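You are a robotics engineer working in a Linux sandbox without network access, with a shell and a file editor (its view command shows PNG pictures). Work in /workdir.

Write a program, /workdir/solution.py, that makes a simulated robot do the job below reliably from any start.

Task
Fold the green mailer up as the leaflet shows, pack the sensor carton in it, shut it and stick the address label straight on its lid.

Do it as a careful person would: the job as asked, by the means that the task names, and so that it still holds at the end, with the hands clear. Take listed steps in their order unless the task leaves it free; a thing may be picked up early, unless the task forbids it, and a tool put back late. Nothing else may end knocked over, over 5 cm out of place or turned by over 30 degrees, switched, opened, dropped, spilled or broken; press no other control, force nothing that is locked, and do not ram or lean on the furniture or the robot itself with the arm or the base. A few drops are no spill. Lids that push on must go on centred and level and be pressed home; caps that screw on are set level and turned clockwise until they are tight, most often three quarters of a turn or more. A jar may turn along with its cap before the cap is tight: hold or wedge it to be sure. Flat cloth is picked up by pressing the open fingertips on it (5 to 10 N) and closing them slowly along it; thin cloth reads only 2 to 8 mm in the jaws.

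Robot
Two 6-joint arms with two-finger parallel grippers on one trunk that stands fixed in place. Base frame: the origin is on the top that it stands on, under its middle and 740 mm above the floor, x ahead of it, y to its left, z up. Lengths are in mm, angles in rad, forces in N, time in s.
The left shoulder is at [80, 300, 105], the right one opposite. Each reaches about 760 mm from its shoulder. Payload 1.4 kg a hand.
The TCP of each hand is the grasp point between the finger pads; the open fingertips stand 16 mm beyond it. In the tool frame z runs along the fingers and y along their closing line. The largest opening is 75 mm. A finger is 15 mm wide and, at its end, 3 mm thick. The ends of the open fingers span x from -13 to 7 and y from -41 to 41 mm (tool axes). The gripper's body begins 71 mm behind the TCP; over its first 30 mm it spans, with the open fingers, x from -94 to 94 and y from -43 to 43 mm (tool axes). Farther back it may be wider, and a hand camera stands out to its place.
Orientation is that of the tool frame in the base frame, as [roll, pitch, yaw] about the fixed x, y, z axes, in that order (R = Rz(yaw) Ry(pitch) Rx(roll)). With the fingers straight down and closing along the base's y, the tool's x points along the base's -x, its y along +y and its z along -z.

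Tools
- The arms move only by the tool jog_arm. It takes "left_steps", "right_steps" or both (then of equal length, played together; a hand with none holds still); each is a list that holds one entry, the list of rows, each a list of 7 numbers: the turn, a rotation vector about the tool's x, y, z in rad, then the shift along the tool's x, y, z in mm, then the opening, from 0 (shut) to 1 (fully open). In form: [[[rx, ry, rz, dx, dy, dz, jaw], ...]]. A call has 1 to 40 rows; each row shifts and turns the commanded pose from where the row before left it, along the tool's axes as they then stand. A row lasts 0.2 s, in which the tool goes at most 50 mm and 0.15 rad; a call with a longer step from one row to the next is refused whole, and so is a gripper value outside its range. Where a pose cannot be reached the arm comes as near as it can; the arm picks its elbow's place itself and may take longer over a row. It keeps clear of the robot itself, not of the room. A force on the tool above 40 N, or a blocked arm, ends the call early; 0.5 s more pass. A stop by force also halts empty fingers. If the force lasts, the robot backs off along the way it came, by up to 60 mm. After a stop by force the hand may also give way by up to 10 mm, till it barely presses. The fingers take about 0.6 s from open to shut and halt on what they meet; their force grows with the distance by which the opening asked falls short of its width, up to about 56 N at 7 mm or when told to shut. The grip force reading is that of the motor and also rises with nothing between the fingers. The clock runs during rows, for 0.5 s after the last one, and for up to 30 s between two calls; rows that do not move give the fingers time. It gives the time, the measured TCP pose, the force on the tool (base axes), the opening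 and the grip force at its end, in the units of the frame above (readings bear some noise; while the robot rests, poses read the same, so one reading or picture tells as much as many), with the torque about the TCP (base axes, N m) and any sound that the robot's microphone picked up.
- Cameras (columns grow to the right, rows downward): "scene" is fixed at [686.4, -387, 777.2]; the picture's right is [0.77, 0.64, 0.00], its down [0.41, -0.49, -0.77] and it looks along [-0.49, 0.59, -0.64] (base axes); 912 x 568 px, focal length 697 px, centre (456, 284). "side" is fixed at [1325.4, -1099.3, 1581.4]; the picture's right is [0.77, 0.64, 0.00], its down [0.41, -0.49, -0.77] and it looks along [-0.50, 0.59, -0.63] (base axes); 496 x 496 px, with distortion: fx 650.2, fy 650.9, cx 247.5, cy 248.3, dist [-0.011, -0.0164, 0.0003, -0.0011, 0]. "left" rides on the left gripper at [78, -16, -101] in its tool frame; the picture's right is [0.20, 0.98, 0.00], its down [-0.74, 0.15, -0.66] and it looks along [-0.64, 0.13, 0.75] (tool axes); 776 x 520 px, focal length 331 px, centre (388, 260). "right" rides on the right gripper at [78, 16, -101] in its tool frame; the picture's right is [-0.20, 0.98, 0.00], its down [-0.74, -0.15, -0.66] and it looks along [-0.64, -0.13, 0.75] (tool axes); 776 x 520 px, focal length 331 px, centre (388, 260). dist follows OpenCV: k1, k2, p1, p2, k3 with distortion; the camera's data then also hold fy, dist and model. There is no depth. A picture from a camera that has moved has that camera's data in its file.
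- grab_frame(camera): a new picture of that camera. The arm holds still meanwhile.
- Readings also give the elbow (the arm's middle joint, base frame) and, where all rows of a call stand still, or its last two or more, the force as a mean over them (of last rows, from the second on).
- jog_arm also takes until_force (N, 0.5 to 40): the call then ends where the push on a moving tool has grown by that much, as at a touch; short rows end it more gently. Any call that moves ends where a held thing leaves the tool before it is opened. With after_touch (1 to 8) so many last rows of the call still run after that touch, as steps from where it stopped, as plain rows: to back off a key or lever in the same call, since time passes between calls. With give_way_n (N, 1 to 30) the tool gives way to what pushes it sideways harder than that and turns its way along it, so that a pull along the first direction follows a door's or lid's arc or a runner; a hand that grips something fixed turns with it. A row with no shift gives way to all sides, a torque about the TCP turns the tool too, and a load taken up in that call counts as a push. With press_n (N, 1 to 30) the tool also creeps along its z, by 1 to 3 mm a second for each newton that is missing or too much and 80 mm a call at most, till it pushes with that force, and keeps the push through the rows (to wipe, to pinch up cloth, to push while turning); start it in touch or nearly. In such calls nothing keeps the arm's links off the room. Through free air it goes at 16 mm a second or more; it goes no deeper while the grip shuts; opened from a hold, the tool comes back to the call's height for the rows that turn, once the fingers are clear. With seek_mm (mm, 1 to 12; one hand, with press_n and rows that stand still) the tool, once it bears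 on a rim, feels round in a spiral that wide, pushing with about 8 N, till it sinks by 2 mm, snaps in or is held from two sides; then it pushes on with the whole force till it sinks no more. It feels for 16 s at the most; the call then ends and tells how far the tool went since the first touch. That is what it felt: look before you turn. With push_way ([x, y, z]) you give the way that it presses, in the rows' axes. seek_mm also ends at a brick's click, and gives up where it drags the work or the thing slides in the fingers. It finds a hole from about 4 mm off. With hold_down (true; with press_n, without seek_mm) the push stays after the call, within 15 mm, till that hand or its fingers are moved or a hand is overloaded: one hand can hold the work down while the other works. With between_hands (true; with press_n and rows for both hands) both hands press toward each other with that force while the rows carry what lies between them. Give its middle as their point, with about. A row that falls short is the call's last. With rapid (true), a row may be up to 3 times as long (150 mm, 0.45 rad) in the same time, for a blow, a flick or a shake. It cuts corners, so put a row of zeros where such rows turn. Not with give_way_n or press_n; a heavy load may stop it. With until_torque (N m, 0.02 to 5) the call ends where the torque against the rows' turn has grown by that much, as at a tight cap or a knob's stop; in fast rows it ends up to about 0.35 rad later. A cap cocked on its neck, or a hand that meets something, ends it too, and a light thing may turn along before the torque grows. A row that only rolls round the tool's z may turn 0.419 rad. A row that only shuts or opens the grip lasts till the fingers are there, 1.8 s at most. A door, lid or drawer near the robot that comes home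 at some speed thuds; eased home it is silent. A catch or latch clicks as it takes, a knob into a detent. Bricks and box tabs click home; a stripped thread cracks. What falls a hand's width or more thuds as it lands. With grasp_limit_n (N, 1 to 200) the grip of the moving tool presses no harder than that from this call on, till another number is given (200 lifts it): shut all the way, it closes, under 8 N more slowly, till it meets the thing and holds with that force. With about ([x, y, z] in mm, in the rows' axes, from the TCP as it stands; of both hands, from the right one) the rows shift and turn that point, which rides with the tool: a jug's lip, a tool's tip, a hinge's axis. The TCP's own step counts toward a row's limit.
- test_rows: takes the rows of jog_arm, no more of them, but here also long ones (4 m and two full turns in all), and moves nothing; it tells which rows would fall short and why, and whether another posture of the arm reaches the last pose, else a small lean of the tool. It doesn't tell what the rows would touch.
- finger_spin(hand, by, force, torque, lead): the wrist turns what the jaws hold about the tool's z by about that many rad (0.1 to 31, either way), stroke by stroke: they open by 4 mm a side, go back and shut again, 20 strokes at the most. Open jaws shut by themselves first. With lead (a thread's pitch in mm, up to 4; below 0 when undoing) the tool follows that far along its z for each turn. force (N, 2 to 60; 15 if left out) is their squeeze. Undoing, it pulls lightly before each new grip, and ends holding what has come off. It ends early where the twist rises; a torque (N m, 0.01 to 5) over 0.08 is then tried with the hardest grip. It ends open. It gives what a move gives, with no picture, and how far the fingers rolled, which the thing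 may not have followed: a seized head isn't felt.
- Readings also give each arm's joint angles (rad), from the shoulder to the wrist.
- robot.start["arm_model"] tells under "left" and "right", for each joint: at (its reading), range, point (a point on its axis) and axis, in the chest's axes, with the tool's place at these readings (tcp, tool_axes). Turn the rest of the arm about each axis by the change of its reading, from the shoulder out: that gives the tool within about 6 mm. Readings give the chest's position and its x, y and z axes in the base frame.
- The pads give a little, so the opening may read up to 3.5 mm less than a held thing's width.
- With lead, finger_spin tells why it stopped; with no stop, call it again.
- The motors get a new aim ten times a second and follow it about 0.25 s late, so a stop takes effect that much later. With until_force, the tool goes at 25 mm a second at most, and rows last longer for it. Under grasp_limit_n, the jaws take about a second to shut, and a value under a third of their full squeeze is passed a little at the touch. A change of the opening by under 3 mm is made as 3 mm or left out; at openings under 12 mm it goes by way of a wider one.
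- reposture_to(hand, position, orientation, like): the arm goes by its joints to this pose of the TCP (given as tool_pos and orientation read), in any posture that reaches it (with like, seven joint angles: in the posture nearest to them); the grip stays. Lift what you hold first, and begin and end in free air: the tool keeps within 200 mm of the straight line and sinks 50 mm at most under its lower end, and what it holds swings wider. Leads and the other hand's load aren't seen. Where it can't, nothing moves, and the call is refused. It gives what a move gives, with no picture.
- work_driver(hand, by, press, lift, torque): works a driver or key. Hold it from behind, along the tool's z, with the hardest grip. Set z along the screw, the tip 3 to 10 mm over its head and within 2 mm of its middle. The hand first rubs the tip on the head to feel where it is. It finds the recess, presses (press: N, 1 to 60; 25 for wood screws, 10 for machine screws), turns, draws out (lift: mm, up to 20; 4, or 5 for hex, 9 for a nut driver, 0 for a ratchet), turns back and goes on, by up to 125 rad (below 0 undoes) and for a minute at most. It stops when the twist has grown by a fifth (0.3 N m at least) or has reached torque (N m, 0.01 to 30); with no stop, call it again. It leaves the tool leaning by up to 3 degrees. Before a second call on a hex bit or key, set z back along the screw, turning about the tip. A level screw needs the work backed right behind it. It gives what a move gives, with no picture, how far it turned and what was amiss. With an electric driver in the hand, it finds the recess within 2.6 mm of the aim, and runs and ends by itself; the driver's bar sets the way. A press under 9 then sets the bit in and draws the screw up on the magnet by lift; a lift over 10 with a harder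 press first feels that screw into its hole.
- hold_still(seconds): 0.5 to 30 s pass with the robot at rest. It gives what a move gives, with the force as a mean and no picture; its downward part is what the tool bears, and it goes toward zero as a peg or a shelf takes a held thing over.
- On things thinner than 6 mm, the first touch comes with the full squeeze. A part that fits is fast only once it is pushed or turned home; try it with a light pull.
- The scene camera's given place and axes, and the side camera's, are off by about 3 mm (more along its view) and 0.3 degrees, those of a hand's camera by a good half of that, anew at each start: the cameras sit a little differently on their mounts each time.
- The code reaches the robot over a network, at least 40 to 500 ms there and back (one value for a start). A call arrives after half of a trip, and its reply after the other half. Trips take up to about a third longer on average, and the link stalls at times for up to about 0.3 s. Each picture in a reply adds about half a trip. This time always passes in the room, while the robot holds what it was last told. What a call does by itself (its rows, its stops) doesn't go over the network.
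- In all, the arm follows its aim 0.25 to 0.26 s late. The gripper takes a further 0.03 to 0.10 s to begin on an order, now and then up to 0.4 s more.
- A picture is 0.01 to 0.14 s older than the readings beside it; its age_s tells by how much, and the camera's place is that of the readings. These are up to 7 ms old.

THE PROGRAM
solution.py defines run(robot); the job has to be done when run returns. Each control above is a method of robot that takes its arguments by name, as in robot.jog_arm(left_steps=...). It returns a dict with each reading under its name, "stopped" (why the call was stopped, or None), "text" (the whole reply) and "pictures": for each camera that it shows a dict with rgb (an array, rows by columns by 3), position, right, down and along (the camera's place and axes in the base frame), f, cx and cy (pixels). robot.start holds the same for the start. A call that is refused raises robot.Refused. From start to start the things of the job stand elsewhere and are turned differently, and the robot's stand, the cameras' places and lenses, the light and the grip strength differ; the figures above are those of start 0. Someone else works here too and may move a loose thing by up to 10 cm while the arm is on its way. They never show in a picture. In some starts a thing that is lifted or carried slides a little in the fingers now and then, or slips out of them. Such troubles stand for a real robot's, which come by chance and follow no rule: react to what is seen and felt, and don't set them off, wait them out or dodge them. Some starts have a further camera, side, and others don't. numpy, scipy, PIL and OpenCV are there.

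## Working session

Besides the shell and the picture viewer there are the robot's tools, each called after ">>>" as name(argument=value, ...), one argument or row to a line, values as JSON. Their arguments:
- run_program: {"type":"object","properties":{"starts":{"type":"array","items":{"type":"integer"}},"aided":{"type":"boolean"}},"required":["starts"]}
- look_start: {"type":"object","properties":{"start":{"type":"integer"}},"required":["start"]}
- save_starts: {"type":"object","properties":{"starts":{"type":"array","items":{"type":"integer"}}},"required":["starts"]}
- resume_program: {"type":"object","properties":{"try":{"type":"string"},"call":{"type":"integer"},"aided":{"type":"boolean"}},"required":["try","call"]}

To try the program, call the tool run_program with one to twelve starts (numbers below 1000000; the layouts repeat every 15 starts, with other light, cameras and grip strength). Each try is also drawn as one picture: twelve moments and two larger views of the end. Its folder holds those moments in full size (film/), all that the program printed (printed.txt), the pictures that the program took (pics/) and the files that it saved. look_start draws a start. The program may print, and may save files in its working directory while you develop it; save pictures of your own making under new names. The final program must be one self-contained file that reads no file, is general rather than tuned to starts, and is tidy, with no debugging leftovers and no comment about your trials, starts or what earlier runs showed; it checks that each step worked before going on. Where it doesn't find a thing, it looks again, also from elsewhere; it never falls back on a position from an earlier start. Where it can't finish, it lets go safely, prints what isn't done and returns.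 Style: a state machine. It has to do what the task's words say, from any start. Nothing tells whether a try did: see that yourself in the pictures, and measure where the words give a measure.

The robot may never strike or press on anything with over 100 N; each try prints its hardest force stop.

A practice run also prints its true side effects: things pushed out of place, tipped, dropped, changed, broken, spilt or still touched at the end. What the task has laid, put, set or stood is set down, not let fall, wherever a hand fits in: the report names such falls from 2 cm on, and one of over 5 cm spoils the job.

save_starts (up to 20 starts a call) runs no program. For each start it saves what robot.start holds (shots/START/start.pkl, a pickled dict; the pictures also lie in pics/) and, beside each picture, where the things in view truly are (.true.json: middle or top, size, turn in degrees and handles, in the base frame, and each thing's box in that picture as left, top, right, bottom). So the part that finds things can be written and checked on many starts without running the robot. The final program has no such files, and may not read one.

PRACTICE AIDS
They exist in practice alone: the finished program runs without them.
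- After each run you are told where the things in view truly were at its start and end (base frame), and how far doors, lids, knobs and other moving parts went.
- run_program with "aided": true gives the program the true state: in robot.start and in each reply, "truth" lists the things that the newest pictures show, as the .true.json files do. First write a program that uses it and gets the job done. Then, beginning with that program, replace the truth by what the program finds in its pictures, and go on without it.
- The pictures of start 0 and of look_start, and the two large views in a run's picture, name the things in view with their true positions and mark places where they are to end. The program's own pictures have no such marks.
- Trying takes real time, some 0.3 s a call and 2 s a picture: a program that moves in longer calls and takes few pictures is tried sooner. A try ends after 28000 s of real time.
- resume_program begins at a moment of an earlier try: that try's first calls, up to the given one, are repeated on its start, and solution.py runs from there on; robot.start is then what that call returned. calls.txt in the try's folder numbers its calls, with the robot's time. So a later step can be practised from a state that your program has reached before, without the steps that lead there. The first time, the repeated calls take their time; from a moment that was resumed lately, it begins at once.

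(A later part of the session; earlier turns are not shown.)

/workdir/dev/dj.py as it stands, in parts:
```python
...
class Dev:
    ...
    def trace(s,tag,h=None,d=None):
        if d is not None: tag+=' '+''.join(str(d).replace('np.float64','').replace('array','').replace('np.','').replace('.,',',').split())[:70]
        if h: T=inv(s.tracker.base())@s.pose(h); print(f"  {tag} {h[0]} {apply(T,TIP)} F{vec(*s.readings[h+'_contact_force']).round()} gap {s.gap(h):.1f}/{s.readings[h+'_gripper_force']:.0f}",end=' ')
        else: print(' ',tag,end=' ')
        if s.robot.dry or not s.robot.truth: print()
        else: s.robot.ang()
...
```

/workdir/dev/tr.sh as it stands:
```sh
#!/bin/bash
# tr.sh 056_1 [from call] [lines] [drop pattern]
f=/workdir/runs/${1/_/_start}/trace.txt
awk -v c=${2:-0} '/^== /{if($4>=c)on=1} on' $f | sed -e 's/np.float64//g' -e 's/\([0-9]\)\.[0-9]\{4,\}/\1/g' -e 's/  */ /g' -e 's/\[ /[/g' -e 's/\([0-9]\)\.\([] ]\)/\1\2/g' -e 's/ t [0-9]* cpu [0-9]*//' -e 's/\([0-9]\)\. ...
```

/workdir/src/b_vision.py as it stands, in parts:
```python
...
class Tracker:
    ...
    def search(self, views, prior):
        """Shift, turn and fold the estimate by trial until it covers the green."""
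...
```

```bash
cd /workdir/dev; D='^ around|^ take|^ gripped|^ swept|^ trimmed|^ tipped'; ./tr.sh 060_0 241 52 "$D"; echo; ./tr.sh 060_1 225 48 "$D"
```

```text
== fold_ears call 241
== lock_sides call 241
 look 73 l 233/259 1s err [1 -3 0] i-+3
 tip the mailer (((88,-55),0,1),) l [63 -58 71] F[-1 2 -1] gap 25/0 FR=82 fe-=85 fe+=86 BA=66 be-=85 be+=84 | [340 -48 -179]
 down l [58 -55 33] F[-2 2 -1] gap 2/56 FR=87 fe-=84 fe+=86 o-=27 BA=67 be-=84 be+=84 | [339 -45 -180]
 look 75 l 215/243 1s err [1 -4 0] i-+3
== lock_sides call 258
 look 77 r 331/382 1s err [0 -3 0] i-+3
 holds r [58 41 37] F[-1 1 17] gap 2/56 FR=88 fe-=84 fe+=86 o-=27 BA=68 be-=84 be+=84 | [339 -49 -180]
== lock_sides call 269
 look 79 l 199/207 1s err [0 -2 0] i-+3
 fold the back wall (((-180,-103),-15,-1),(13),0) l [-101 -142 118] F[-1 0 -1] gap 29/0 FR=88 fe-=84 fe+=86 o-=27 BA=68 be-=84 be+=84 | [339 -49 -180]
 held l [-52 -100 122] F[4 -3 6] gap 2/56 FR=88 fe-=84 fe+=86 o-=24 BA=91 be-=84 be+=84 LI=-3 w-=13 | [339 -49 -180]
 returned l [-57 -102 125] F[2 -2 2] gap 2/56 FR=88 fe-=84 fe+=86 o-=24 BA=91 be-=85 be+=84 LI=-2 | [339 -49 -179]
 look 81 l 307/333 2s err [1 -1 0] fe-+3 i-+3 LI+3
== lock_sides call 286
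 look 83 l 372/400 1s err [1 -2 0] fe-+3 i-+3
 roll up a side ((22,10,20,-1),35) l [18 -227 27] F[-1 1 0] gap 14/0 FR=88 fe-=84 fe+=86 o-=24 BA=81 be-=85 be+=84 | [339 -49 -179]
 rolled l [19 -78 26] F[1 -1 3] gap 24/0 FR=88 fe-=89 fe+=86 o-=89 t-=81 i-=78 BA=83 be-=89 be+=84 | [339 -49 -179]
 shut l [20 -84 26] F[0 -1 3] gap 8/56 FR=88 fe+=86 BA=82 be+=84 | [339 -49 -179]
 down l [20 -84 25] F[0 -1 11] gap 9/19 FR=88 fe+=86 BA=82 be+=84 | [339 -49 -179]
 down l [20 -84 25] F[-1 1 19] gap 9/19 FR=88 fe+=86 BA=82 be+=84 | [339 -49 -179]
 down l [23 -85 20] F[-1 1 27] gap 9/20 FR=88 fe+=86 BA=82 be+=84 | [339 -49 -179]
 TEXT 300 None ['heard: click, click']
 down l [23 -86 12] F[-3 1 26] gap 9/18 FR=88 fe+=86 BA=87 be+=84 | [339 -49 -179]
== lock_sides call 305
 tip the mailer (((88,55),0,-1),) r [64 55 70] F[0 0 0] gap 23/0 FR=88 fe+=86 BA=88 be+=84 | [339 -49 -180]
 down r [57 56 35] F[-1 0 0] gap 2/55 FR=88 fe+=85 o+=26 BA=88 be+=84 | [340 -50 -180] 1 c319
== lock_sides call 322
 look 91 l 350/408 1s err [1 -2 0] i++3
 holds l [59 -49 38] F[0 -1 16] gap 2/56 FR=89 fe+=85 o+=26 BA=88 be+=84 | [338 53 -180] 1 c334
== lock_sides call 334
 roll up a side ((27,10,13,1),25) r [24 227 26] F[0 -1 2] gap 14/0 FR=89 fe+=85 o+=26 BA=88 be+=84 | [338 53 -180] 1 c339
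 rolled r [25 80 28] F[-1 0 2] gap 26/1 FR=89 fe+=89 o+=89 BA=88 t+=98 i+=55 be+=89 | [338 53 -180]
 shut r [26 82 28 ] F[-1 -2 6] gap 17/48 FR=88 fe+=90 o+=90 BA=88 t+=87 i+=77 be+=90 | [338 53 -180]
 down r [26 83 27] F[0 -1 12] gap 17/18 FR=88 fe+=89 o+=89 BA=88 t+=87 i+=77 be+=89 | [338 53 -180]
 down r [26 83 26] F[-1 -1 20] gap 17/18 FR=88 fe+=89 o+=89 BA=88 t+=87 i+=77 be+=89 | [338 53 -180]
 down r [28 84 22] F[-1 -3 26] gap 17/18 FR=88 fe+=89 o+=89 BA=88 t+=87 i+=77 be+=89 | [338 53 -180]
 down r [28 86 20] F[-3 -5 31] gap 17/18 FR=88 fe+=89 o+=89 BA=88 t+=87 i+=77 be+=89 | [338 53 -180]
 TEXT 349 stopped in row 2 (right hand): the force on the tool passed its limit at 40 N (the readings are from after the stop); the commanded pose is now the measured one
 down r [26 83 26] F[0 0 1] gap 18/15 FR=88 fe+=89 o+=89 BA=88 t+=87 i+=77 be+=89 | [338 54 -180]
 shut r [26 83 26] F[0 -3 9] gap 15/53 FR=88 fe+=90 o+=90 BA=88 t+=76 i+=92 be+=90 | [338 54 -180]
 down r [26 84 25] F[-2 -2 14] gap 15/22 FR=88 fe+=90 o+=90 BA=88 t+=76 i+=93 be+=90 | [338 54 -180]
 down r [26 84 25] F[-1 -2 22] gap 15/22 FR=88 fe+=90 o+=90 BA=88 t+=76 i+=93 be+=90 | [338 54 -180]
 down r [28 86 20 ] F[-1 -2 28] gap 15/21 FR=88 fe+=90 o+=90 BA=88 t+=76 i+=93 be+=90 | [338 54 -180]
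 down r [28 86 18] F[-3 -3 34] gap 15/20 FR=88 fe+=90 o+=90 BA=88 t+=76 i+=93 be+=90 | [338 54 -180]
 look 95 r 364/396 1s err [2 0 0] fe+-3 i+-7 be+-3
== lock_sides call 362
 look 97 r 488/521 1s err [1 0 0] fe+-3 i+-5 be+-3
 roll up a side ((27,10,13,1),25) r [28 196 61 ] F[-1 0 0] gap 15/0 FR=88 fe+=86 o+=51 BA=88 t+=55 i+=55 be+=85 | [337 52 -180] 1 c368
 rolled r [26 72 49] F[-5 -2 22] gap 47/19 FR=89 fe+=89 o+=82 BA=88 i+=113 be+=134 | [339 57 -179]
 shut r [27 71 49] F[-5 -5 19] gap 38/56 FR=89 fe+=89 o+=87 BA=88 t+=-16 i+=127 be+=134 | [340 57 -179]

== fold_ears call 225
== lock_sides call 225
 look 70 l 344/371 2s err [-4 -2 0 ] w+-3
 tip the mailer (((88,-55),0,1),) l [63 -56 67] F[0 3 -1] gap 25/0 FR=72 fe+=88 fe-=87 BA=70 be+=82 be-=85 | [334 -49 -179]
 down l [61 -57 36] F[-1 0 0] gap 2/59 FR=87 fe+=88 fe-=86 o-=27 BA=71 be+=82 be-=84 | [331 -49 -179] 1 c239
 look 72 l 307/336 2s err [-4 -1 0] w+-3
== lock_sides call 242
 look 74 r 388/427 1s err [-5 0 0] w+-3
 holds r [60 48 40] F[0 2 17] gap 2/59 FR=88 fe+=88 fe-=86 o-=26 BA=72 be+=82 be-=84 | [332 -49 -179]
== lock_sides call 253
 look 76 l 163/183 1s err [-4 0 0] w+-3
 fold the back wall (((-180,-103),-30,-1),(0),0) l [-97 -139 119] F[2 0 0] gap 25/0 FR=88 fe+=88 fe-=86 o-=26 BA=72 be+=82 be-=84 | [332 -49 -179]
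 held l [-58 -103 120] F[2 -2 8] gap 1/59 FR=88 fe+=88 fe-=86 o-=26 BA=91 be+=82 be-=84 LI=-4 | [332 -49 -179]
 returned l [-57 -102 124] F[3 -2 1] gap 2/59 FR=89 fe+=88 fe-=86 o-=26 BA=91 be+=82 be-=84 LI=-3 | [332 -49 -179]
 look 78 l 194/216 1s err [-3 0 0] w+-3 LI+4
== lock_sides call 270
 look 80 l 316/351 1s err [-4 -1 0] LI+4
 roll up a side ((27,10,13,-1),25) l [26 -225 27 ] F[0 2 -1] gap 13/0 FR=88 fe+=87 fe-=86 o-=26 BA=82 be+=82 be-=84 LI=-3 | [332 -49 -179]
 rolled l [25 -79 26] F[0 -2 1] gap 25/0 FR=88 fe+=87 fe-=89 o-=88 t-=68 i-=91 BA=82 be+=82 be-=89 LI=-3 | [332 -49 -179]
 shut l [25 -85 25] F[-1 1 3] gap 8/59 FR=88 fe+=87 BA=82 be+=82 LI=-3 | [333 -49 -179]
 down l [26 -85 25] F[0 -1 11] gap 9/20 FR=88 fe+=87 BA=83 be+=82 LI=-3 | [333 -49 -179]
 down l [25 -86 24] F[0 0 15] gap 9/21 FR=88 fe+=87 BA=83 be+=82 LI=-3 | [333 -49 -179]
 down l [25 -86 21] F[-1 1 22] gap 9/18 FR=88 fe+=87 BA=83 be+=82 LI=-3 | [333 -49 -179]
 down l [25 -86 7] F[-2 1 23] gap 9/18 FR=88 fe+=87 BA=83 be+=82 LI=-3 | [333 -49 -179]
 TEXT 285 None ['heard: click, click']
 shut l [25 -85 18] F[0 -1 0] gap 8/59 FR=88 fe+=87 BA=88 be+=82 LI=-3 | [333 -49 -179]
 down l [26 -85 17] F[1 0 5] gap 8/25 FR=88 fe+=87 BA=88 be+=82 LI=-3 | [333 -49 -179]
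 down l [25 -85 16] F[1 0 13] gap 8/26 FR=88 fe+=87 BA=88 be+=82 LI=-3 | [333 -49 -179]
 down l [26 -85 16] F[-1 1 21] gap 8/26 FR=88 fe+=87 BA=88 be+=82 LI=-3 | [333 -49 -179]
 down l [27 -87 12] F[-1 0 28] gap 9/26 FR=88 fe+=87 BA=88 be+=82 LI=-3 | [333 -49 -179]
 down l [28 -87 8] F[-3 2 32] gap 9/27 FR=88 fe+=87 BA=88 be+=82 LI=-3 | [333 -49 -179]
 look 82 l 276/316 2s err [-4 -1 0 ] fe--4 t--18 i--56 BA-5 be--7 LI+4 BAD
== lock_sides call 298
 look 84 l 341/384 1s err [-4 -1 0 ] fe--4 t--17 i--55 be--7 LI+4 BAD
 roll up a side ((27,10,13,-1),25) l [28 -131 93] F[2 1 1] gap 12/0 FR=88 fe+=87 BA=88 be+=82 LI=-3 | [333 -49 -179]
 rolled l [27 -82 29] F[0 0 0] gap 26/0 FR=88 fe+=87 BA=88 be+=82 LI=-3 | [333 -49 -179]
 shut l [27 -84 29] F[0 1 0] gap 8/59 FR=88 fe+=87 BA=88 be+=82 LI=-3 | [333 -49 -179]
 down l [27 -84 28] F[-1 1 8] gap 9/21 FR=88 fe+=87 BA=88 be+=82 LI=-3 | [333 -49 -179]
 down l [28 -84 27] F[-1 1 15] gap 9/20 FR=88 fe+=87 BA=88 be+=82 LI=-3 | [333 -49 -179]
 down l [28 -85 27 ] F[-1 2 24] gap 9/21 FR=88 fe+=87 BA=88 be+=82 LI=-3 | [333 -49 -179]
 down l [27 -85 10] F[0 1 20] gap 9/18 FR=88 fe+=87 BA=88 be+=82 LI=-3 | [333 -49 -179]
 down l [28 -85 1] F[-1 1 25] gap 9/17 FR=88 fe+=87 BA=88 be+=82 LI=-3 | [333 -49 -179]
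 shut l [26 -84 24] F[1 0 0] gap 8/59 FR=88 fe+=87 BA=88 be+=82 LI=-3 | [333 -49 -179]
 down l [26 -85 23] F[0 2 6] gap 9/25 FR=88 fe+=87 BA=88 be+=82 LI=-3 | [333 -49 -179]
 down l [26 -85 22] F[0 1 14] gap 9/26 FR=88 fe+=87 BA=88 be+=82 LI=-3 | [333 -50 -179]
 down l [27 -84 22] F[0 0 23] gap 9/26 FR=88 fe+=87 BA=88 be+=82 LI=-3 | [333 -50 -179]
 down l [28 -86 18] F[-2 3 27] gap 9/26 FR=88 fe+=87 BA=88 be+=82 LI=-3 | [333 -50 -179]
 down l [28 -87 14] F[-1 2 31] gap 9/27 FR=88 fe+=87 BA=88 be+=82 LI=-3 | [333 -50 -179]
```

```bash
cd /workdir/dev; D='^ around|^ take|^ gripped|^ swept|^ trimmed|^ tipped|^ down .*gap 9|^ held|^ returned|^ fold the back|^ tip the'; ./tr.sh 060_2 224 26 "$D"; echo; ./tr.sh 060_5 209 26 "$D"; echo; ./tr.sh 060_11 229 24 "$D"; python3 mont.py 060_0 2 640 "[93,95,97,98]"
```

```text
== lock_sides call 240
 holds r [58 48 39] F[-1 -1 14] gap 2/54 FR=88 fe+=86 fe-=84 o-=27 BA=70 be+=84 be-=84 | [279 -124 179]
== lock_sides call 250
 look 75 l 168/202 1s err [1 -1 1] o-+9 BA-4 LI+7 w--3
== lock_sides call 267
 look 77 l 427/483 1s err [1 -1 1] FR+3 fe+-5 BA-3 be--4 LI+6
 roll up a side ((27,0,13,-1),25) l [27 -216 46 ] F[0 0 0] gap 14/0 FR=88 fe+=86 fe-=84 o-=25 BA=82 be+=84 be-=85 LI=-2 | [279 -124 179]
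 rolled l [26 -81 28] F[0 0 2] gap 24/0 FR=88 fe+=86 fe-=89 o-=88 t-=64 BA=82 be+=84 i-=94 be-=89 LI=-2 | [279 -124 179]
 shut l [27 -87 25] F[-1 1 2] gap 8/38 FR=88 fe+=86 BA=82 be+=84 LI=-2 | [279 -124 179]
 down l [28 -87 25] F[-1 2 9] gap 8/37 FR=88 fe+=86 BA=82 be+=84 LI=-2 | [279 -124 179]
 down l [27 -87 24] F[-2 2 18] gap 8/37 FR=88 fe+=86 BA=82 be+=84 LI=-2 | [279 -124 179]
 down l [28 -88 23] F[-1 3 27] gap 8/38 FR=88 fe+=86 BA=82 be+=84 LI=-2 | [279 -124 179]
 down l [29 -90 18] F[-1 3 32] gap 8/37 FR=88 fe+=86 BA=82 be+=84 LI=-2 | [279 -124 179]
 shut l [26 -87 20] F[0 1 0] gap 8/50 FR=88 fe+=86 BA=82 be+=84 LI=-2 | [279 -124 179]
 down l [26 -88 19] F[0 0 7] gap 8/24 FR=88 fe+=86 BA=82 be+=84 LI=-2 | [279 -124 179]
 down l [26 -88 19] F[-1 1 16] gap 8/24 FR=88 fe+=86 BA=82 be+=84 LI=-2 | [279 -124 179]
 down l [27 -87 18] F[-2 4 23] gap 8/24 FR=88 fe+=86 BA=82 be+=84 LI=-2 | [279 -124 179]
 down l [28 -90 12] F[0 3 27] gap 8/24 FR=88 fe+=86 BA=82 be+=84 LI=-2 | [280 -124 179]
 look 79 l 229/276 2s err [5 0 0] fe+-5 t-+18 i--23 be--5 LI+6 BAD
== lock_sides call 295
 look 81 l 406/443 1s err [4 -1 0] fe+-5 t-+17 be++3 i--22 be--5 LI+5 BAD
 roll up a side ((27,10,13,-1),25) l [24 -198 67] F[0 0 1] gap 12/0 FR=88 fe+=86 fe-=86 o-=52 t-=38 BA=82 be+=84 i-=70 be-=85 LI=-2 | [279 -124 -180]
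 rolled l [28 -77 36 ] F[-3 -2 8] gap 57/24 FR=88 fe+=86 fe-=88 o-=74 t-=7 BA=91 be+=84 i-=109 be-=134 LI=-2 | [280 -124 179]
 shut l [28 -77 35] F[-3 -2 7] gap 56/52 FR=88 fe+=86 fe-=88 o-=74 t-=5 BA=91 be+=84 i-=111 be-=134 LI=-2 | [280 -124 179]
 down l [27 -77 34 ] F[-4 0 14] gap 56/17 FR=88 fe+=86 fe-=88 o-=75 t-=8 BA=92 be+=84 i-=109 be-=136 LI=-2 | [280 -124 179]
 down l [28 -76 33] F[-5 2 22] gap 56/16 FR=88 fe+=86 fe-=88 o-=75 t-=7 BA=92 be+=84 i-=109 be-=136 LI=-2 | [280 -124 179]

== lock_sides call 226
 down l [55 -55 37] F[-1 2 1] gap 2/58 fe+=84 FR=88 be+=82 fe-=84 BA=67 o-=27 be-=86 | [351 -60 -180]
 look 68 l 301/329 2s err [3 -2 0] fe++3 w-+9 BAD
== lock_sides call 239
 holds r [56 40 38] F[0 0 17] gap 2/58 fe+=84 FR=87 be+=82 fe-=84 BA=68 o-=26 be-=86 | [343 -51 -180]
== lock_sides call 250
 look 74 l 366/391 2s err [2 0 0] be+-3 LI+4
== lock_sides call 266
 look 76 l 397/418 1s err [2 0 0] o--3 LI+4
 roll up a side ((22,20,20,-1),35) l [21 -229 26 ] F[-1 0 0] gap 14/0 fe+=84 FR=87 be+=82 fe-=84 BA=81 o-=26 be-=86 LI=-3 | [343 -51 -180]
 rolled l [19 -78 26] F[1 -4 1] gap 26/0 fe+=84 FR=87 be+=82 fe-=89 BA=82 o-=88 t-=63 be-=89 i-=96 LI=-3 | [343 -51 -180]
 shut l [20 -85 24] F[0 -1 3] gap 8/58 fe+=84 FR=87 be+=82 BA=82 LI=-3 | [343 -51 -180]
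 down l [20 -85 23] F[1 0 10] gap 8/19 fe+=84 FR=87 be+=82 BA=82 LI=-3 | [343 -51 -180]
 down l [21 -85 23] F[-2 0 17] gap 8/20 fe+=84 FR=87 be+=82 BA=82 LI=-3 | [343 -51 -180]
 shut l [22 -85 19] F[0 -2 0] gap 8/58 fe+=84 FR=87 be+=82 BA=83 LI=-3 | [343 -50 -180]
 down l [23 -85 19] F[0 0 5] gap 8/24 fe+=84 FR=87 be+=82 BA=83 LI=-3 | [343 -50 -180]
 down l [24 -84 18] F[0 0 15] gap 8/25 fe+=84 FR=87 be+=82 BA=83 LI=-3 | [343 -50 -180]
 down l [24 -85 18] F[0 1 22] gap 8/25 fe+=84 FR=87 be+=82 BA=83 LI=-3 | [343 -50 -180]
 down l [25 -87 12] F[-2 2 26] gap 8/26 fe+=84 FR=87 be+=82 BA=83 LI=-3 | [343 -50 -180]
 look 78 l 410/456 1s err [3 0 0 ] be+-3 t-+16 be--3 i--20 LI+4 BAD
== lock_sides call 294
 look 80 l 431/462 1s err [3 0 0] t-+14 be--3 i--20 LI+4 BAD
 roll up a side ((22,20,20,-1),25) l [21 -198 67] F[1 1 -1] gap 13/0 fe+=84 FR=87 be+=82 fe-=85 BA=81 o-=52 t-=41 be-=86 i-=68 LI=-3 | [343 -50 -180]
 rolled l [24 -76 36] F[-6 -1 13] gap 57/22 fe+=84 FR=87 be+=82 fe-=88 BA=92 o-=74 t-=8 be-=140 i-=108 LI=-3 | [344 -51 179]
 shut l [24 -76 36] F[-5 0 11] gap 56/55 fe+=84 FR=87 be+=82 fe-=88 BA=92 o-=74 t-=5 be-=138 i-=111 LI=-3 | [344 -51 179]
 down l [23 -75 31] F[-5 0 14] gap 56/13 fe+=84 FR=87 be+=82 fe-=87 BA=92 o-=74 t-=8 be-=138 i-=108 LI=-3 | [344 -51 179]

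== lock_sides call 245
 holds r [58 48 38] F[-1 0 17] gap 2/58 fe-=85 FR=87 o-=27 fe+=86 be-=86 BA=68 be+=82 | [294 -101 -180]
== lock_sides call 254
 look 74 l 352/383 2s err [-1 -1 0] be--3 be+-3
 look 76 l 384/431 1s err [-1 -1 0] be--4 be+-4 LI+5
== lock_sides call 271
 look 78 l 519/577 2s err [-1 -1 0] be+-5 LI+4
 roll up a side ((27,0,13,-1),25) l [26 -223 32] F[0 1 1] gap 14/0 fe-=85 FR=87 o-=27 fe+=86 be-=86 BA=82 be+=82 LI=-3 | [294 -101 -180]
 rolled l [25 -79 26] F[0 -1 1] gap 24/1 fe-=89 FR=87 o-=89 t-=64 fe+=86 i-=95 be-=89 BA=82 be+=82 LI=-3 | [294 -101 -180]
 shut l [25 -86 25] F[0 -1 0] gap 8/58 FR=87 fe+=86 BA=82 be+=82 LI=-3 | [294 -100 -180]
 down l [26 -86 24] F[1 -2 9] gap 8/20 FR=87 fe+=86 BA=83 be+=82 LI=-3 | [294 -100 -180]
 down l [26 -86 23] F[-1 0 15] gap 8/20 FR=87 fe+=86 BA=83 be+=82 LI=-3 | [294 -100 -180]
 shut l [26 -86 19] F[0 -1 -1] gap 8/58 FR=87 fe+=86 BA=83 be+=82 LI=-3 | [294 -100 -180]
 down l [26 -86 18] F[1 -2 6] gap 8/25 FR=87 fe+=86 BA=83 be+=82 LI=-3 | [294 -100 -180]
 down l [26 -87 17] F[0 0 13] gap 8/25 FR=87 fe+=86 BA=83 be+=82 LI=-3 | [294 -100 -180]
 down l [26 -87 16] F[0 -1 21] gap 8/25 FR=87 fe+=86 BA=83 be+=82 LI=-3 | [294 -100 -180]
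 down l [28 -88 13] F[-1 1 24] gap 8/26 FR=87 fe+=86 BA=83 be+=82 LI=-3 | [294 -100 -180]
 TEXT 294 None ['heard: click, click']
 down l [28 -89 0] F[-2 1 27] gap 8/24 FR=87 fe+=86 BA=83 be+=82 LI=-3 | [294 -100 -179]
 look 80 l 357/405 2s err [0 -1 0] be+-7 LI+4
== lock_sides call 299
 look 82 r 365/410 2s err [0 -2 0] be+-3
 down r [53 54 34] F[-1 -1 0] gap 2/58 FR=88 fe+=85 o+=27 BA=88 be+=82 | [297 -101 -179] 1 c313
 look 84 r 291/331 1s err [-1 -1 0] be+-3
```

View /workdir/v/m.png

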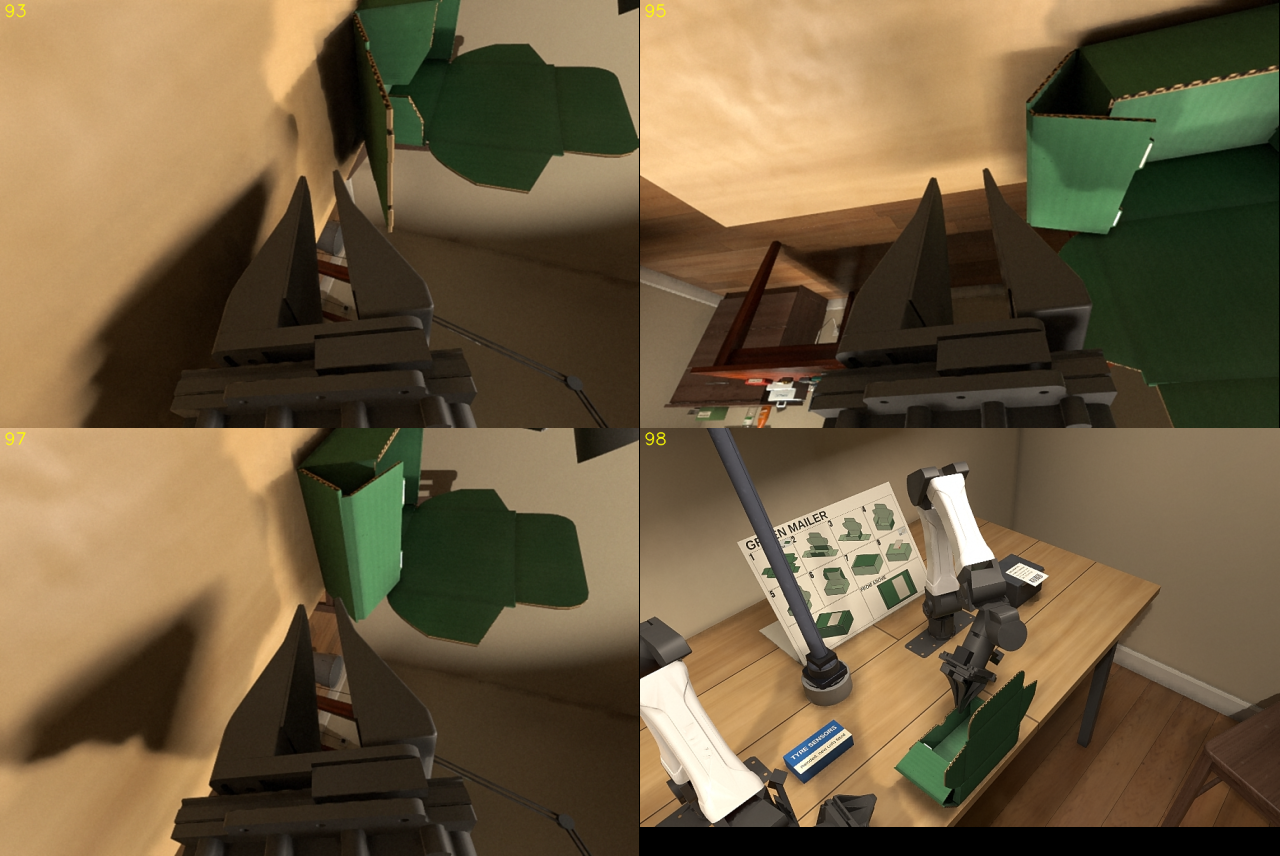

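```bash
cd /workdir/dev; cat h.py; for d in ../runs/059_start* ../runs/060_start*; do python3 - $d <<'E'
import sys,re
L=open(sys.argv[1]+'/trace.txt').read().split('\n'); out=[];on=False
for l in L:
    if 'roll up a side' in l: on=True; s=[re.search(r'\(\((.*?)\)\) (\w)|\(\((.*?)\) (\w)',l)[0][:24]]
    elif on and l.startswith('=='): on=False; out.append(' '.join(s))
    elif on:
        m=re.match(r'\s+(rolled|shut|down) \w \[(.*?)\] F\[(.*?)\] gap (\S+?)/(\d+)',l)
        if m:
            p=[round(float(x)) for x in m[2].split()]; F=[round(float(x)) for x in m[3].split()]
            if m[1]=='rolled': s.append('t'+'/'.join(re.findall(r'[ti][+-]=(-?\d+)',l))+' BA'+re.search(r'BA=(\d+)',l)[1])
            elif m[1]=='shut': s.append(f'S{p[0]},{abs(p[1])},{p[2]}g{m[4]}')
            else: s.append(f'{F[2]}@{p[2]}')
        elif 'click' in l: s.append('C'*l.count('click'))
for o in out[:3]: print(sys.argv[1][-10:].replace('start',''),o[:190])
E
done
```

```text
"""development harness: logging proxy, checkpoints, truth"""
import sys,os,pickle,glob,json,time
sys.path.insert(0,'/workdir/src')
from c_motion import *
np.set_printoptions(precision=1,suppress=True,linewidth=200)
TN={'front wall':'front','back wall':'back','lid':'lid','tuck flap':'tuck'}
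for s_,w in ((1,'right'),(-1,'left')):
    TN.update({w+' front ear':('front ear',s_),w+' back ear':('back ear',s_),w+' outer wall':('outer',s_),w+' wall top':('top',s_),w+' inner wall':('inner',s_),w+' lid wing':('wing',s_)})
def ab(n): return n[:2].upper() if isinstance(n,str) else ''.join(w[0] for w in n[0].split())+'+-'[n[1]<0]
class Proxy:
    def __init__(s,robot,model=None,calls=0):
        s.robot=robot; s.start=dict(robot.start); s.calls=calls; s.log=[]; s.truth={}; s.Refused=getattr(robot,'Refused',Exception); s.r=s.start; s.dry=getattr(robot,'dry',False) is True; s.tag=''
        if model: s.start['arm_model']=model
        s.note(s.start)
    def note(s,r):
        for t in r.get('truth') or []: s.truth[t['name'].replace('green mailer','').strip()]=t
    def __getattr__(s,n):
        def f(**a):
            r=getattr(s.robot,n)(**a); s.calls+=1; s.note(r)
            if n=='grab_frame': s.log.append(dict(tag=s.tag,cam=a['camera'],pic=r['pictures'][a['camera']],r={k:v for k,v in s.r.items() if k not in('pictures','text')},truth=list(s.truth.values()),call=s.calls))
            elif n!='test_rows':
                s.r=r; x=[l for l in r['text'].split('\n') if l and not l.startswith(('t:','left_','right_','chest','left joints','right joints','stops so far'))]
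                if x or r['stopped']: print('  TEXT',s.calls,r['stopped'],[l[:160] for l in x if l!=r['stopped']])
            return r
        return f
    def save(s):
        if not s.dry: pickle.dump(s.log,open('log.pkl','wb'))
    def angles(s): return {TN[n]:t['now'] for n,t in s.truth.items() if n in TN}
    def base(s): t=s.truth['']; return vec(t['centre'][0],t['centre'][1],(t['yaw']-90+180)%360-180)
    def done(s,n):
        A=s.angles(); ok=lambda k:A.get(('outer',k),0)>88 and A.get(('top',k),0)+A.get(('inner',k),0)>176
        return (ok(1) and ok(-1)) if n in('front','back') else not isinstance(n,str) and n[0]!='wing' and ok(n[1])
    def ang(s,*tag):
        print(*tag,' '.join(f"{ab(n)}={a:.0f}" for n,a in s.angles().items() if abs(a)>1.5 and not s.done(n)),'|',s.base(),s.truth['']['tilt'],'c%d'%s.calls,flush=True)
def adopt(c):
    """put the truth into the tracker"""
    p=c.robot; t=c.tracker
    if p.dry and getattr(c,'adopted',0): return
    c.adopted=1; b=p.base(); d=b-t['base']; d[2]=(d[2]+180)%360-180
    if abs(d[2])>90: b[2]+=180; d[2]=(d[2]+360)%360-180
    if np.abs(d).max()>1.5: t.reset('base',b,[1,1,.6])
    for n,a in p.angles().items(): t.reset(n,a,1 if abs(a)>1 else .2)
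def see(c,*cams,tag=''):
    c.robot.tag=tag
    for cam in cams:
        v=c.view(cam)
        if not c.robot.dry: m=sum(c.tracker.update(v,3).values()); c.robot.log[-1]['tracker']=(c.tracker.x.copy(),c.tracker.P.copy()); print('  see',cam[0],m,end='')
    print()
def checkpoint(c,name):
    p=c.robot
    if p.dry: return
    d={k:v for k,v in c.__dict__.items() if k not in('robot','readings','arms','tracker')}
    pickle.dump(dict(d=d,x=c.tracker.x,P=c.tracker.P,calls=p.calls,model=p.start['arm_model'],truth=p.truth,r={k:v for k,v in c.readings.items() if k!='pictures'}),open(f'ck_{name}.pkl','wb')); print('CHECKPOINT',name,p.calls)
def begin(robot,ck=None,start=None,calls=0,cls=None):
    cls=cls or Cell
    if ck:
        k=pickle.load(open(glob.glob('/workdir/runs/%s*/ck_%s.pkl'%ck)[0],'rb'))
        if getattr(robot,'dry',0) is True: robot.load(k['r'],k['model'],k['d']['aim'])
        p=Proxy(robot,k['model'],k['calls']); p.truth={**k['truth'],**({} if p.dry else p.truth)}; p.start={**k['r'],**p.start}; p.r=p.start
        c=cls(p); c.__dict__.update(k['d']); c.tracker.x,c.tracker.P=k['x'],k['P']; return c,p
    p=Proxy(robot,pickle.load(open(f'/workdir/shots/{start%15}/start.pkl','rb'))['arm_model'] if start is not None else None,calls); return cls(p),p
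def show(c,h,tag='',pt=TIP):
    T=inv(c.tracker.base())@c.pose(h); print(' ',tag,h[0],apply(T,pt),'z',T[:3,2].round(2).tolist(),'F',vec(*c.readings[h+'_contact_force']),'gap',c.gap(h),'grip',c.readings[h+'_gripper_force'])
059_1 ((27,10,13,-1),35) l t63/95 BA82 S26,86,26g8.4 9@25 18@24 23@23 CC 22@7
059_1 ((17,0,28,1),35) r t98/58 BA88 S16,84,28g8.7 11@26 19@25 CC 22@18
059_2 ((27,0,13,-1),25) l t68/92 BA82 S27,87,24g8.3 10@24 16@23 22@22 CC 22@5
059_2 ((17,0,28,1),35) r t98/57 BA88 S16,86,30g8.8 14@29 CC 18@26
059_3 ((22,20,20,-1),35) l t62/95 BA82 S20,86,26g8.5 10@24 17@24 21@22 26@16 25@-1
059_3 ((22,20,20,-1),25) l t BA83 S22,85,30g8.5 10@28 16@28 22@26 24@17 CC 25@5
059_3 ((27,10,13,1),25) r t98/56 BA88 S26,87,28g8.5 13@27 20@26 CC 27@20
060_0 ((22,10,20,-1),35) l t81/78 BA83 S20,84,27g8.3 11@26 19@25 27@21 CC 26@13
060_0 ((27,10,13,1),25) r t98/55 BA88 S27,83,28g17.8 12@27 20@27 26@22 31@20 1@26 S26,83,26g15.5 14@26 22@25 28@20 34@19
060_0 ((27,10,13,1),25) r t113 BA88 S27,72,50g38.1 27@44 33@43 S25,73,50g29.8 28@45 33@42
060_1 ((27,10,13,-1),25) l t68/91 BA82 S25,86,26g8.4 11@25 15@24 22@22 23@7 CC S25,85,18g8.4 5@18 13@17 21@16 28@12 32@9
060_1 ((27,10,13,-1),25) l t BA88 S28,85,29g8.4 8@28 15@28 24@27 20@11 25@2 S26,84,24g8.7 6@23 14@23 23@22 27@18 31@15
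060_1 ((27,10,13,-1),25) l t BA88 S28,85,29g8.7 9@28 16@28 24@27 22@13 26@2 S26,85,25g8.7 5@24 13@24 22@23 27@18 32@16
060_2 ((27,0,13,-1),25) l t64/94 BA82 S27,87,26g8.5 9@25 18@25 27@24 32@19 S27,88,20g8.3 7@20 16@19 23@19 27@13 32@7
060_2 ((27,10,13,-1),25) l t7/109 BA91 S28,78,36g56.6 14@34 22@33 6@6 S26,90,27g52.9 0@22 5@16 7@5 C
060_3 ((22,20,20,-1),35) l t90/67 BA84 S21,86,27g8.5 12@26 20@25 CC 24@20
060_3 ((27,10,13,1),25) r t98/57 BA88 S24,87,27g8.5 14@27 19@26 CC 25@23
060_4 ((27,10,13,-1),35) l t90/64 BA84 S27,86,28g8.4 10@26 18@26 CC 24@23
060_4 ((17,20,28,1),35) r t99/59 BA88 S15,84,29g8.7 13@27 17@26 CC 23@20
060_5 ((22,20,20,-1),35) l t63/96 BA82 S20,85,25g8.4 10@24 17@23 20@17 22@6 S22,86,20g8.4 5@19 15@18 22@18 26@12 28@1
060_5 ((22,20,20,-1),25) l t8/108 BA92 S24,76,37g56.7 14@32 13@5 S21,80,9g54.2 4@6 C
060_5 ((27,10,13,-1),25) l t44/66 BA91 S18,63,60g0.0 26@54 30@51 30@44 22@19 24@11 S3,76,29g0.0 9@23 8@6
060_6 ((27,10,13,-1),25) l t66/92 BA82 S25,86,25g8.4 9@24 17@24 22@22 22@8 S27,86,21g8.4 8@21 13@20 22@19 26@15 CC 27@1
060_6 ((22,10,20,1),25) r t98/58 BA88 S21,85,27g9.5 11@26 19@25 26@23 32@19 S21,85,20g8.4 9@19 16@18 21@16 26@10 CC 31@8
060_7 ((22,20,20,-1),35) l t77/80 BA82 S22,86,29g8.5 11@28 18@27 23@21 CC 21@4
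060_7 ((22,20,20,1),35) r t98/58 BA88 S20,85,28g8.5 12@26 CC 18@24
060_8 ((22,20,20,-1),35) l t81/76 BA83 S22,85,28g8.4 12@27 19@26 24@22 CC 23@6
060_8 ((22,20,20,1),25) r t98/57 BA88 S22,83,28g14.0 12@27 20@25 CC 24@20Traceback (most recent call last):
  File "<stdin>", line 10, in <module>
TypeError: 'NoneType' object is not subscriptable
```

```bash
cd /workdir/dev; D='^ around|^ take|^ gripped|^ swept|^ trimmed|^ tipped|^ down |^ held|^ returned|^ fold the back|^ tip the'; ./tr.sh 060_11 316 16 "$D"; echo; grep -B9 -A3 'missed a panel' ../runs/060_start6/trace.txt | sed 's/np.float64//g; s/  */ /g' | cut -c1-170; echo; head -8 ../runs/060_start8/trace.txt | cut -c1-170; grep -h TEXT ../runs/060_start*/trace.txt | grep -v click | cut -c1-150 | sed 's/TEXT [0-9]*//' | sort | uniq -c | sort -rn | head -12
```

```text
== lock_sides call 316
 holds l [59 -40 37] F[0 -2 14] gap 2/58 FR=89 fe+=85 o+=26 BA=88 be+=82 | [292 104 -180]
== lock_sides call 327
 roll up a side ((17,10,28,1),35) r [11 226 31] F[0 0 0] gap 14/0 FR=89 fe+=85 o+=26 BA=88 be+=82 | [292 104 -180]
 rolled r [15 78 28] F[-1 1 2] gap 24/1 FR=88 fe+=90 o+=90 BA=88 t+=99 i+=57 be+=90 | [292 104 -180]
 shut r [15 80 28] F[0 -3 6] gap 18/55 FR=88 fe+=90 o+=90 BA=88 t+=88 i+=74 be+=90 | [292 104 -180]
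 TEXT 342 stopped in row 2 (right hand): the force on the tool passed its limit at 40 N (the readings are from after the stop); the commanded pose is now the measured one
 TEXT 344 stopped in row 7 (right hand): the held thing left the tool; the commanded pose is now the measured one []
 shut r [18 86 9] F[-2 0 1] gap 8/58 | [290 103 -180]
 look 90 r 223/255 1s err [0 0 0] fe+-5 t+-22 i+-53 be+-6 TU+4 BAD
== lock_sides call 352
 TEXT 354 None ['heard: click, click']
 look 92 r 280/325 1s err [0 0 0] fe+-6 t+-20 i+-51 be+-6 BAD
 roll up a side ((17,20,28,1),45) r [17 135 91] F[0 0 -1] gap 13/0 | [289 103 -180]
 rolled r [17 80 29] F[0 -1 0] gap 26/0 | [289 103 -180]
 shut r [17 83 29] F[0 0 0] gap 8/58 | [289 103 -180]

 gripped r [-178.7 102. 9.5] F[ 1. -1. 1.] gap 2.1/58 FR=72 w+=24 LI=-2 | [327. 85. 177.] 0 c114
 up r [-71.4 103.4 122.2] F[ 5. -3. -1.] gap 2.1/58 FR=72 BA=79 w+=16 LI=-2 | [327. 85. 177.] 0 c115
 look 43 r 255/282 1s err [ 0.9 -0.3 -0.1]
== lift_back call 120 t 251 cpu 43
== stand_back call 122 t 256 cpu 43
 look 45 l 319/442 5s err [ 0.6 -0.3 -0.1] FR+14 BAD
 take the mailer (((97.5,-46),-44,1),) l [ 64.8 -47.3 72.4] F[-0. 1. 1.] gap 25.1/0 FR=72 BA=40 w+=9 | [327. 85. 177.] 0 c127
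 around l [ 56. -41.2 47.1] F[ 0. -1. 1.] gap 25.1/0 FR=51 BA=37 w+=9 | [339. 79. 177.] 0 c130
 gripped l [ 57.6 -45.3 42.3] F[-0. 1. 1.] gap 0.0/45 FR=57 BA=37 w+=9 | [339. 80. 177.] 0 c131
Trying again to fold the back wall: the fingers missed a panel.
 look 47 l 378/523 4s err [ 0.1 -1.7 -0.1] FR+46 BAD
 look 49 r 322/385 1s err [ 0.8 -0.9 -0.2]
== stand_back call 141 t 300 cpu 54

== survey call 0 t 0 cpu 0
  found the carton scene pics 1 1 [ 118.8 -110.7   87. ] true ([122.0, -114.0, 16.0], 89.0)
Trying again to find the table's edge, the mailer, the carton and the label: did not find the label.
   look 12 r 346/366 1s err [1.5 3.9 0.2]
== survey call 32 t 60 cpu 14
  found the carton scene pics 15 15 [ 121.9 -110.2   89. ] true ([122.0, -114.0, 16.0], 89.0)
  found the label scene pics 15 15 [128.7 562.3  -0.8  75. ] true ([130.0, 556.0, 75.0], 89.0)
   look 15 l 342/360 1s err [-0.1  2.9  0.2]
      4    stopped in row 2 (left hand): the force on the tool passed its limit at 40 N (the readings are from after the stop); the commanded pose is 
      3    stopped in row 2 (right hand): the force on the tool passed its limit at 40 N (the readings are from after the stop); the commanded pose is
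      2    stopped in row 7 (right hand): the held thing left the tool; the commanded pose is now the measured one []
      2    stopped in row 3 (right hand): the held thing left the tool; the commanded pose is now the measured one []
      2    stopped in row 20 (right hand): the arm was blocked; the commanded pose is now the measured one []
      2    stopped in row 20 (left hand): the arm was blocked (hand on something outside); the commanded pose is now the measured one []
      1    stopped in row 3 (left hand): the force on the tool passed its limit at 40 N (the readings are from after the stop); the commanded pose is n
      1    stopped in row 2 (right hand): the held thing left the tool; the commanded pose is now the measured one []
      1    None ['left hand out of reach, approached as far as the arm can: row 5 (row 5: joint 4, 6 at its end (1 is at the shoulder); short by 12.0 
      1    None ['left hand out of reach, approached as far as the arm can: row 23 (row 23: joint 4 at its end (1 is at the shoulder); short by 6.0 mm
      1    None ['heard: thud, thud']
      1    None ['heard: thud']
```

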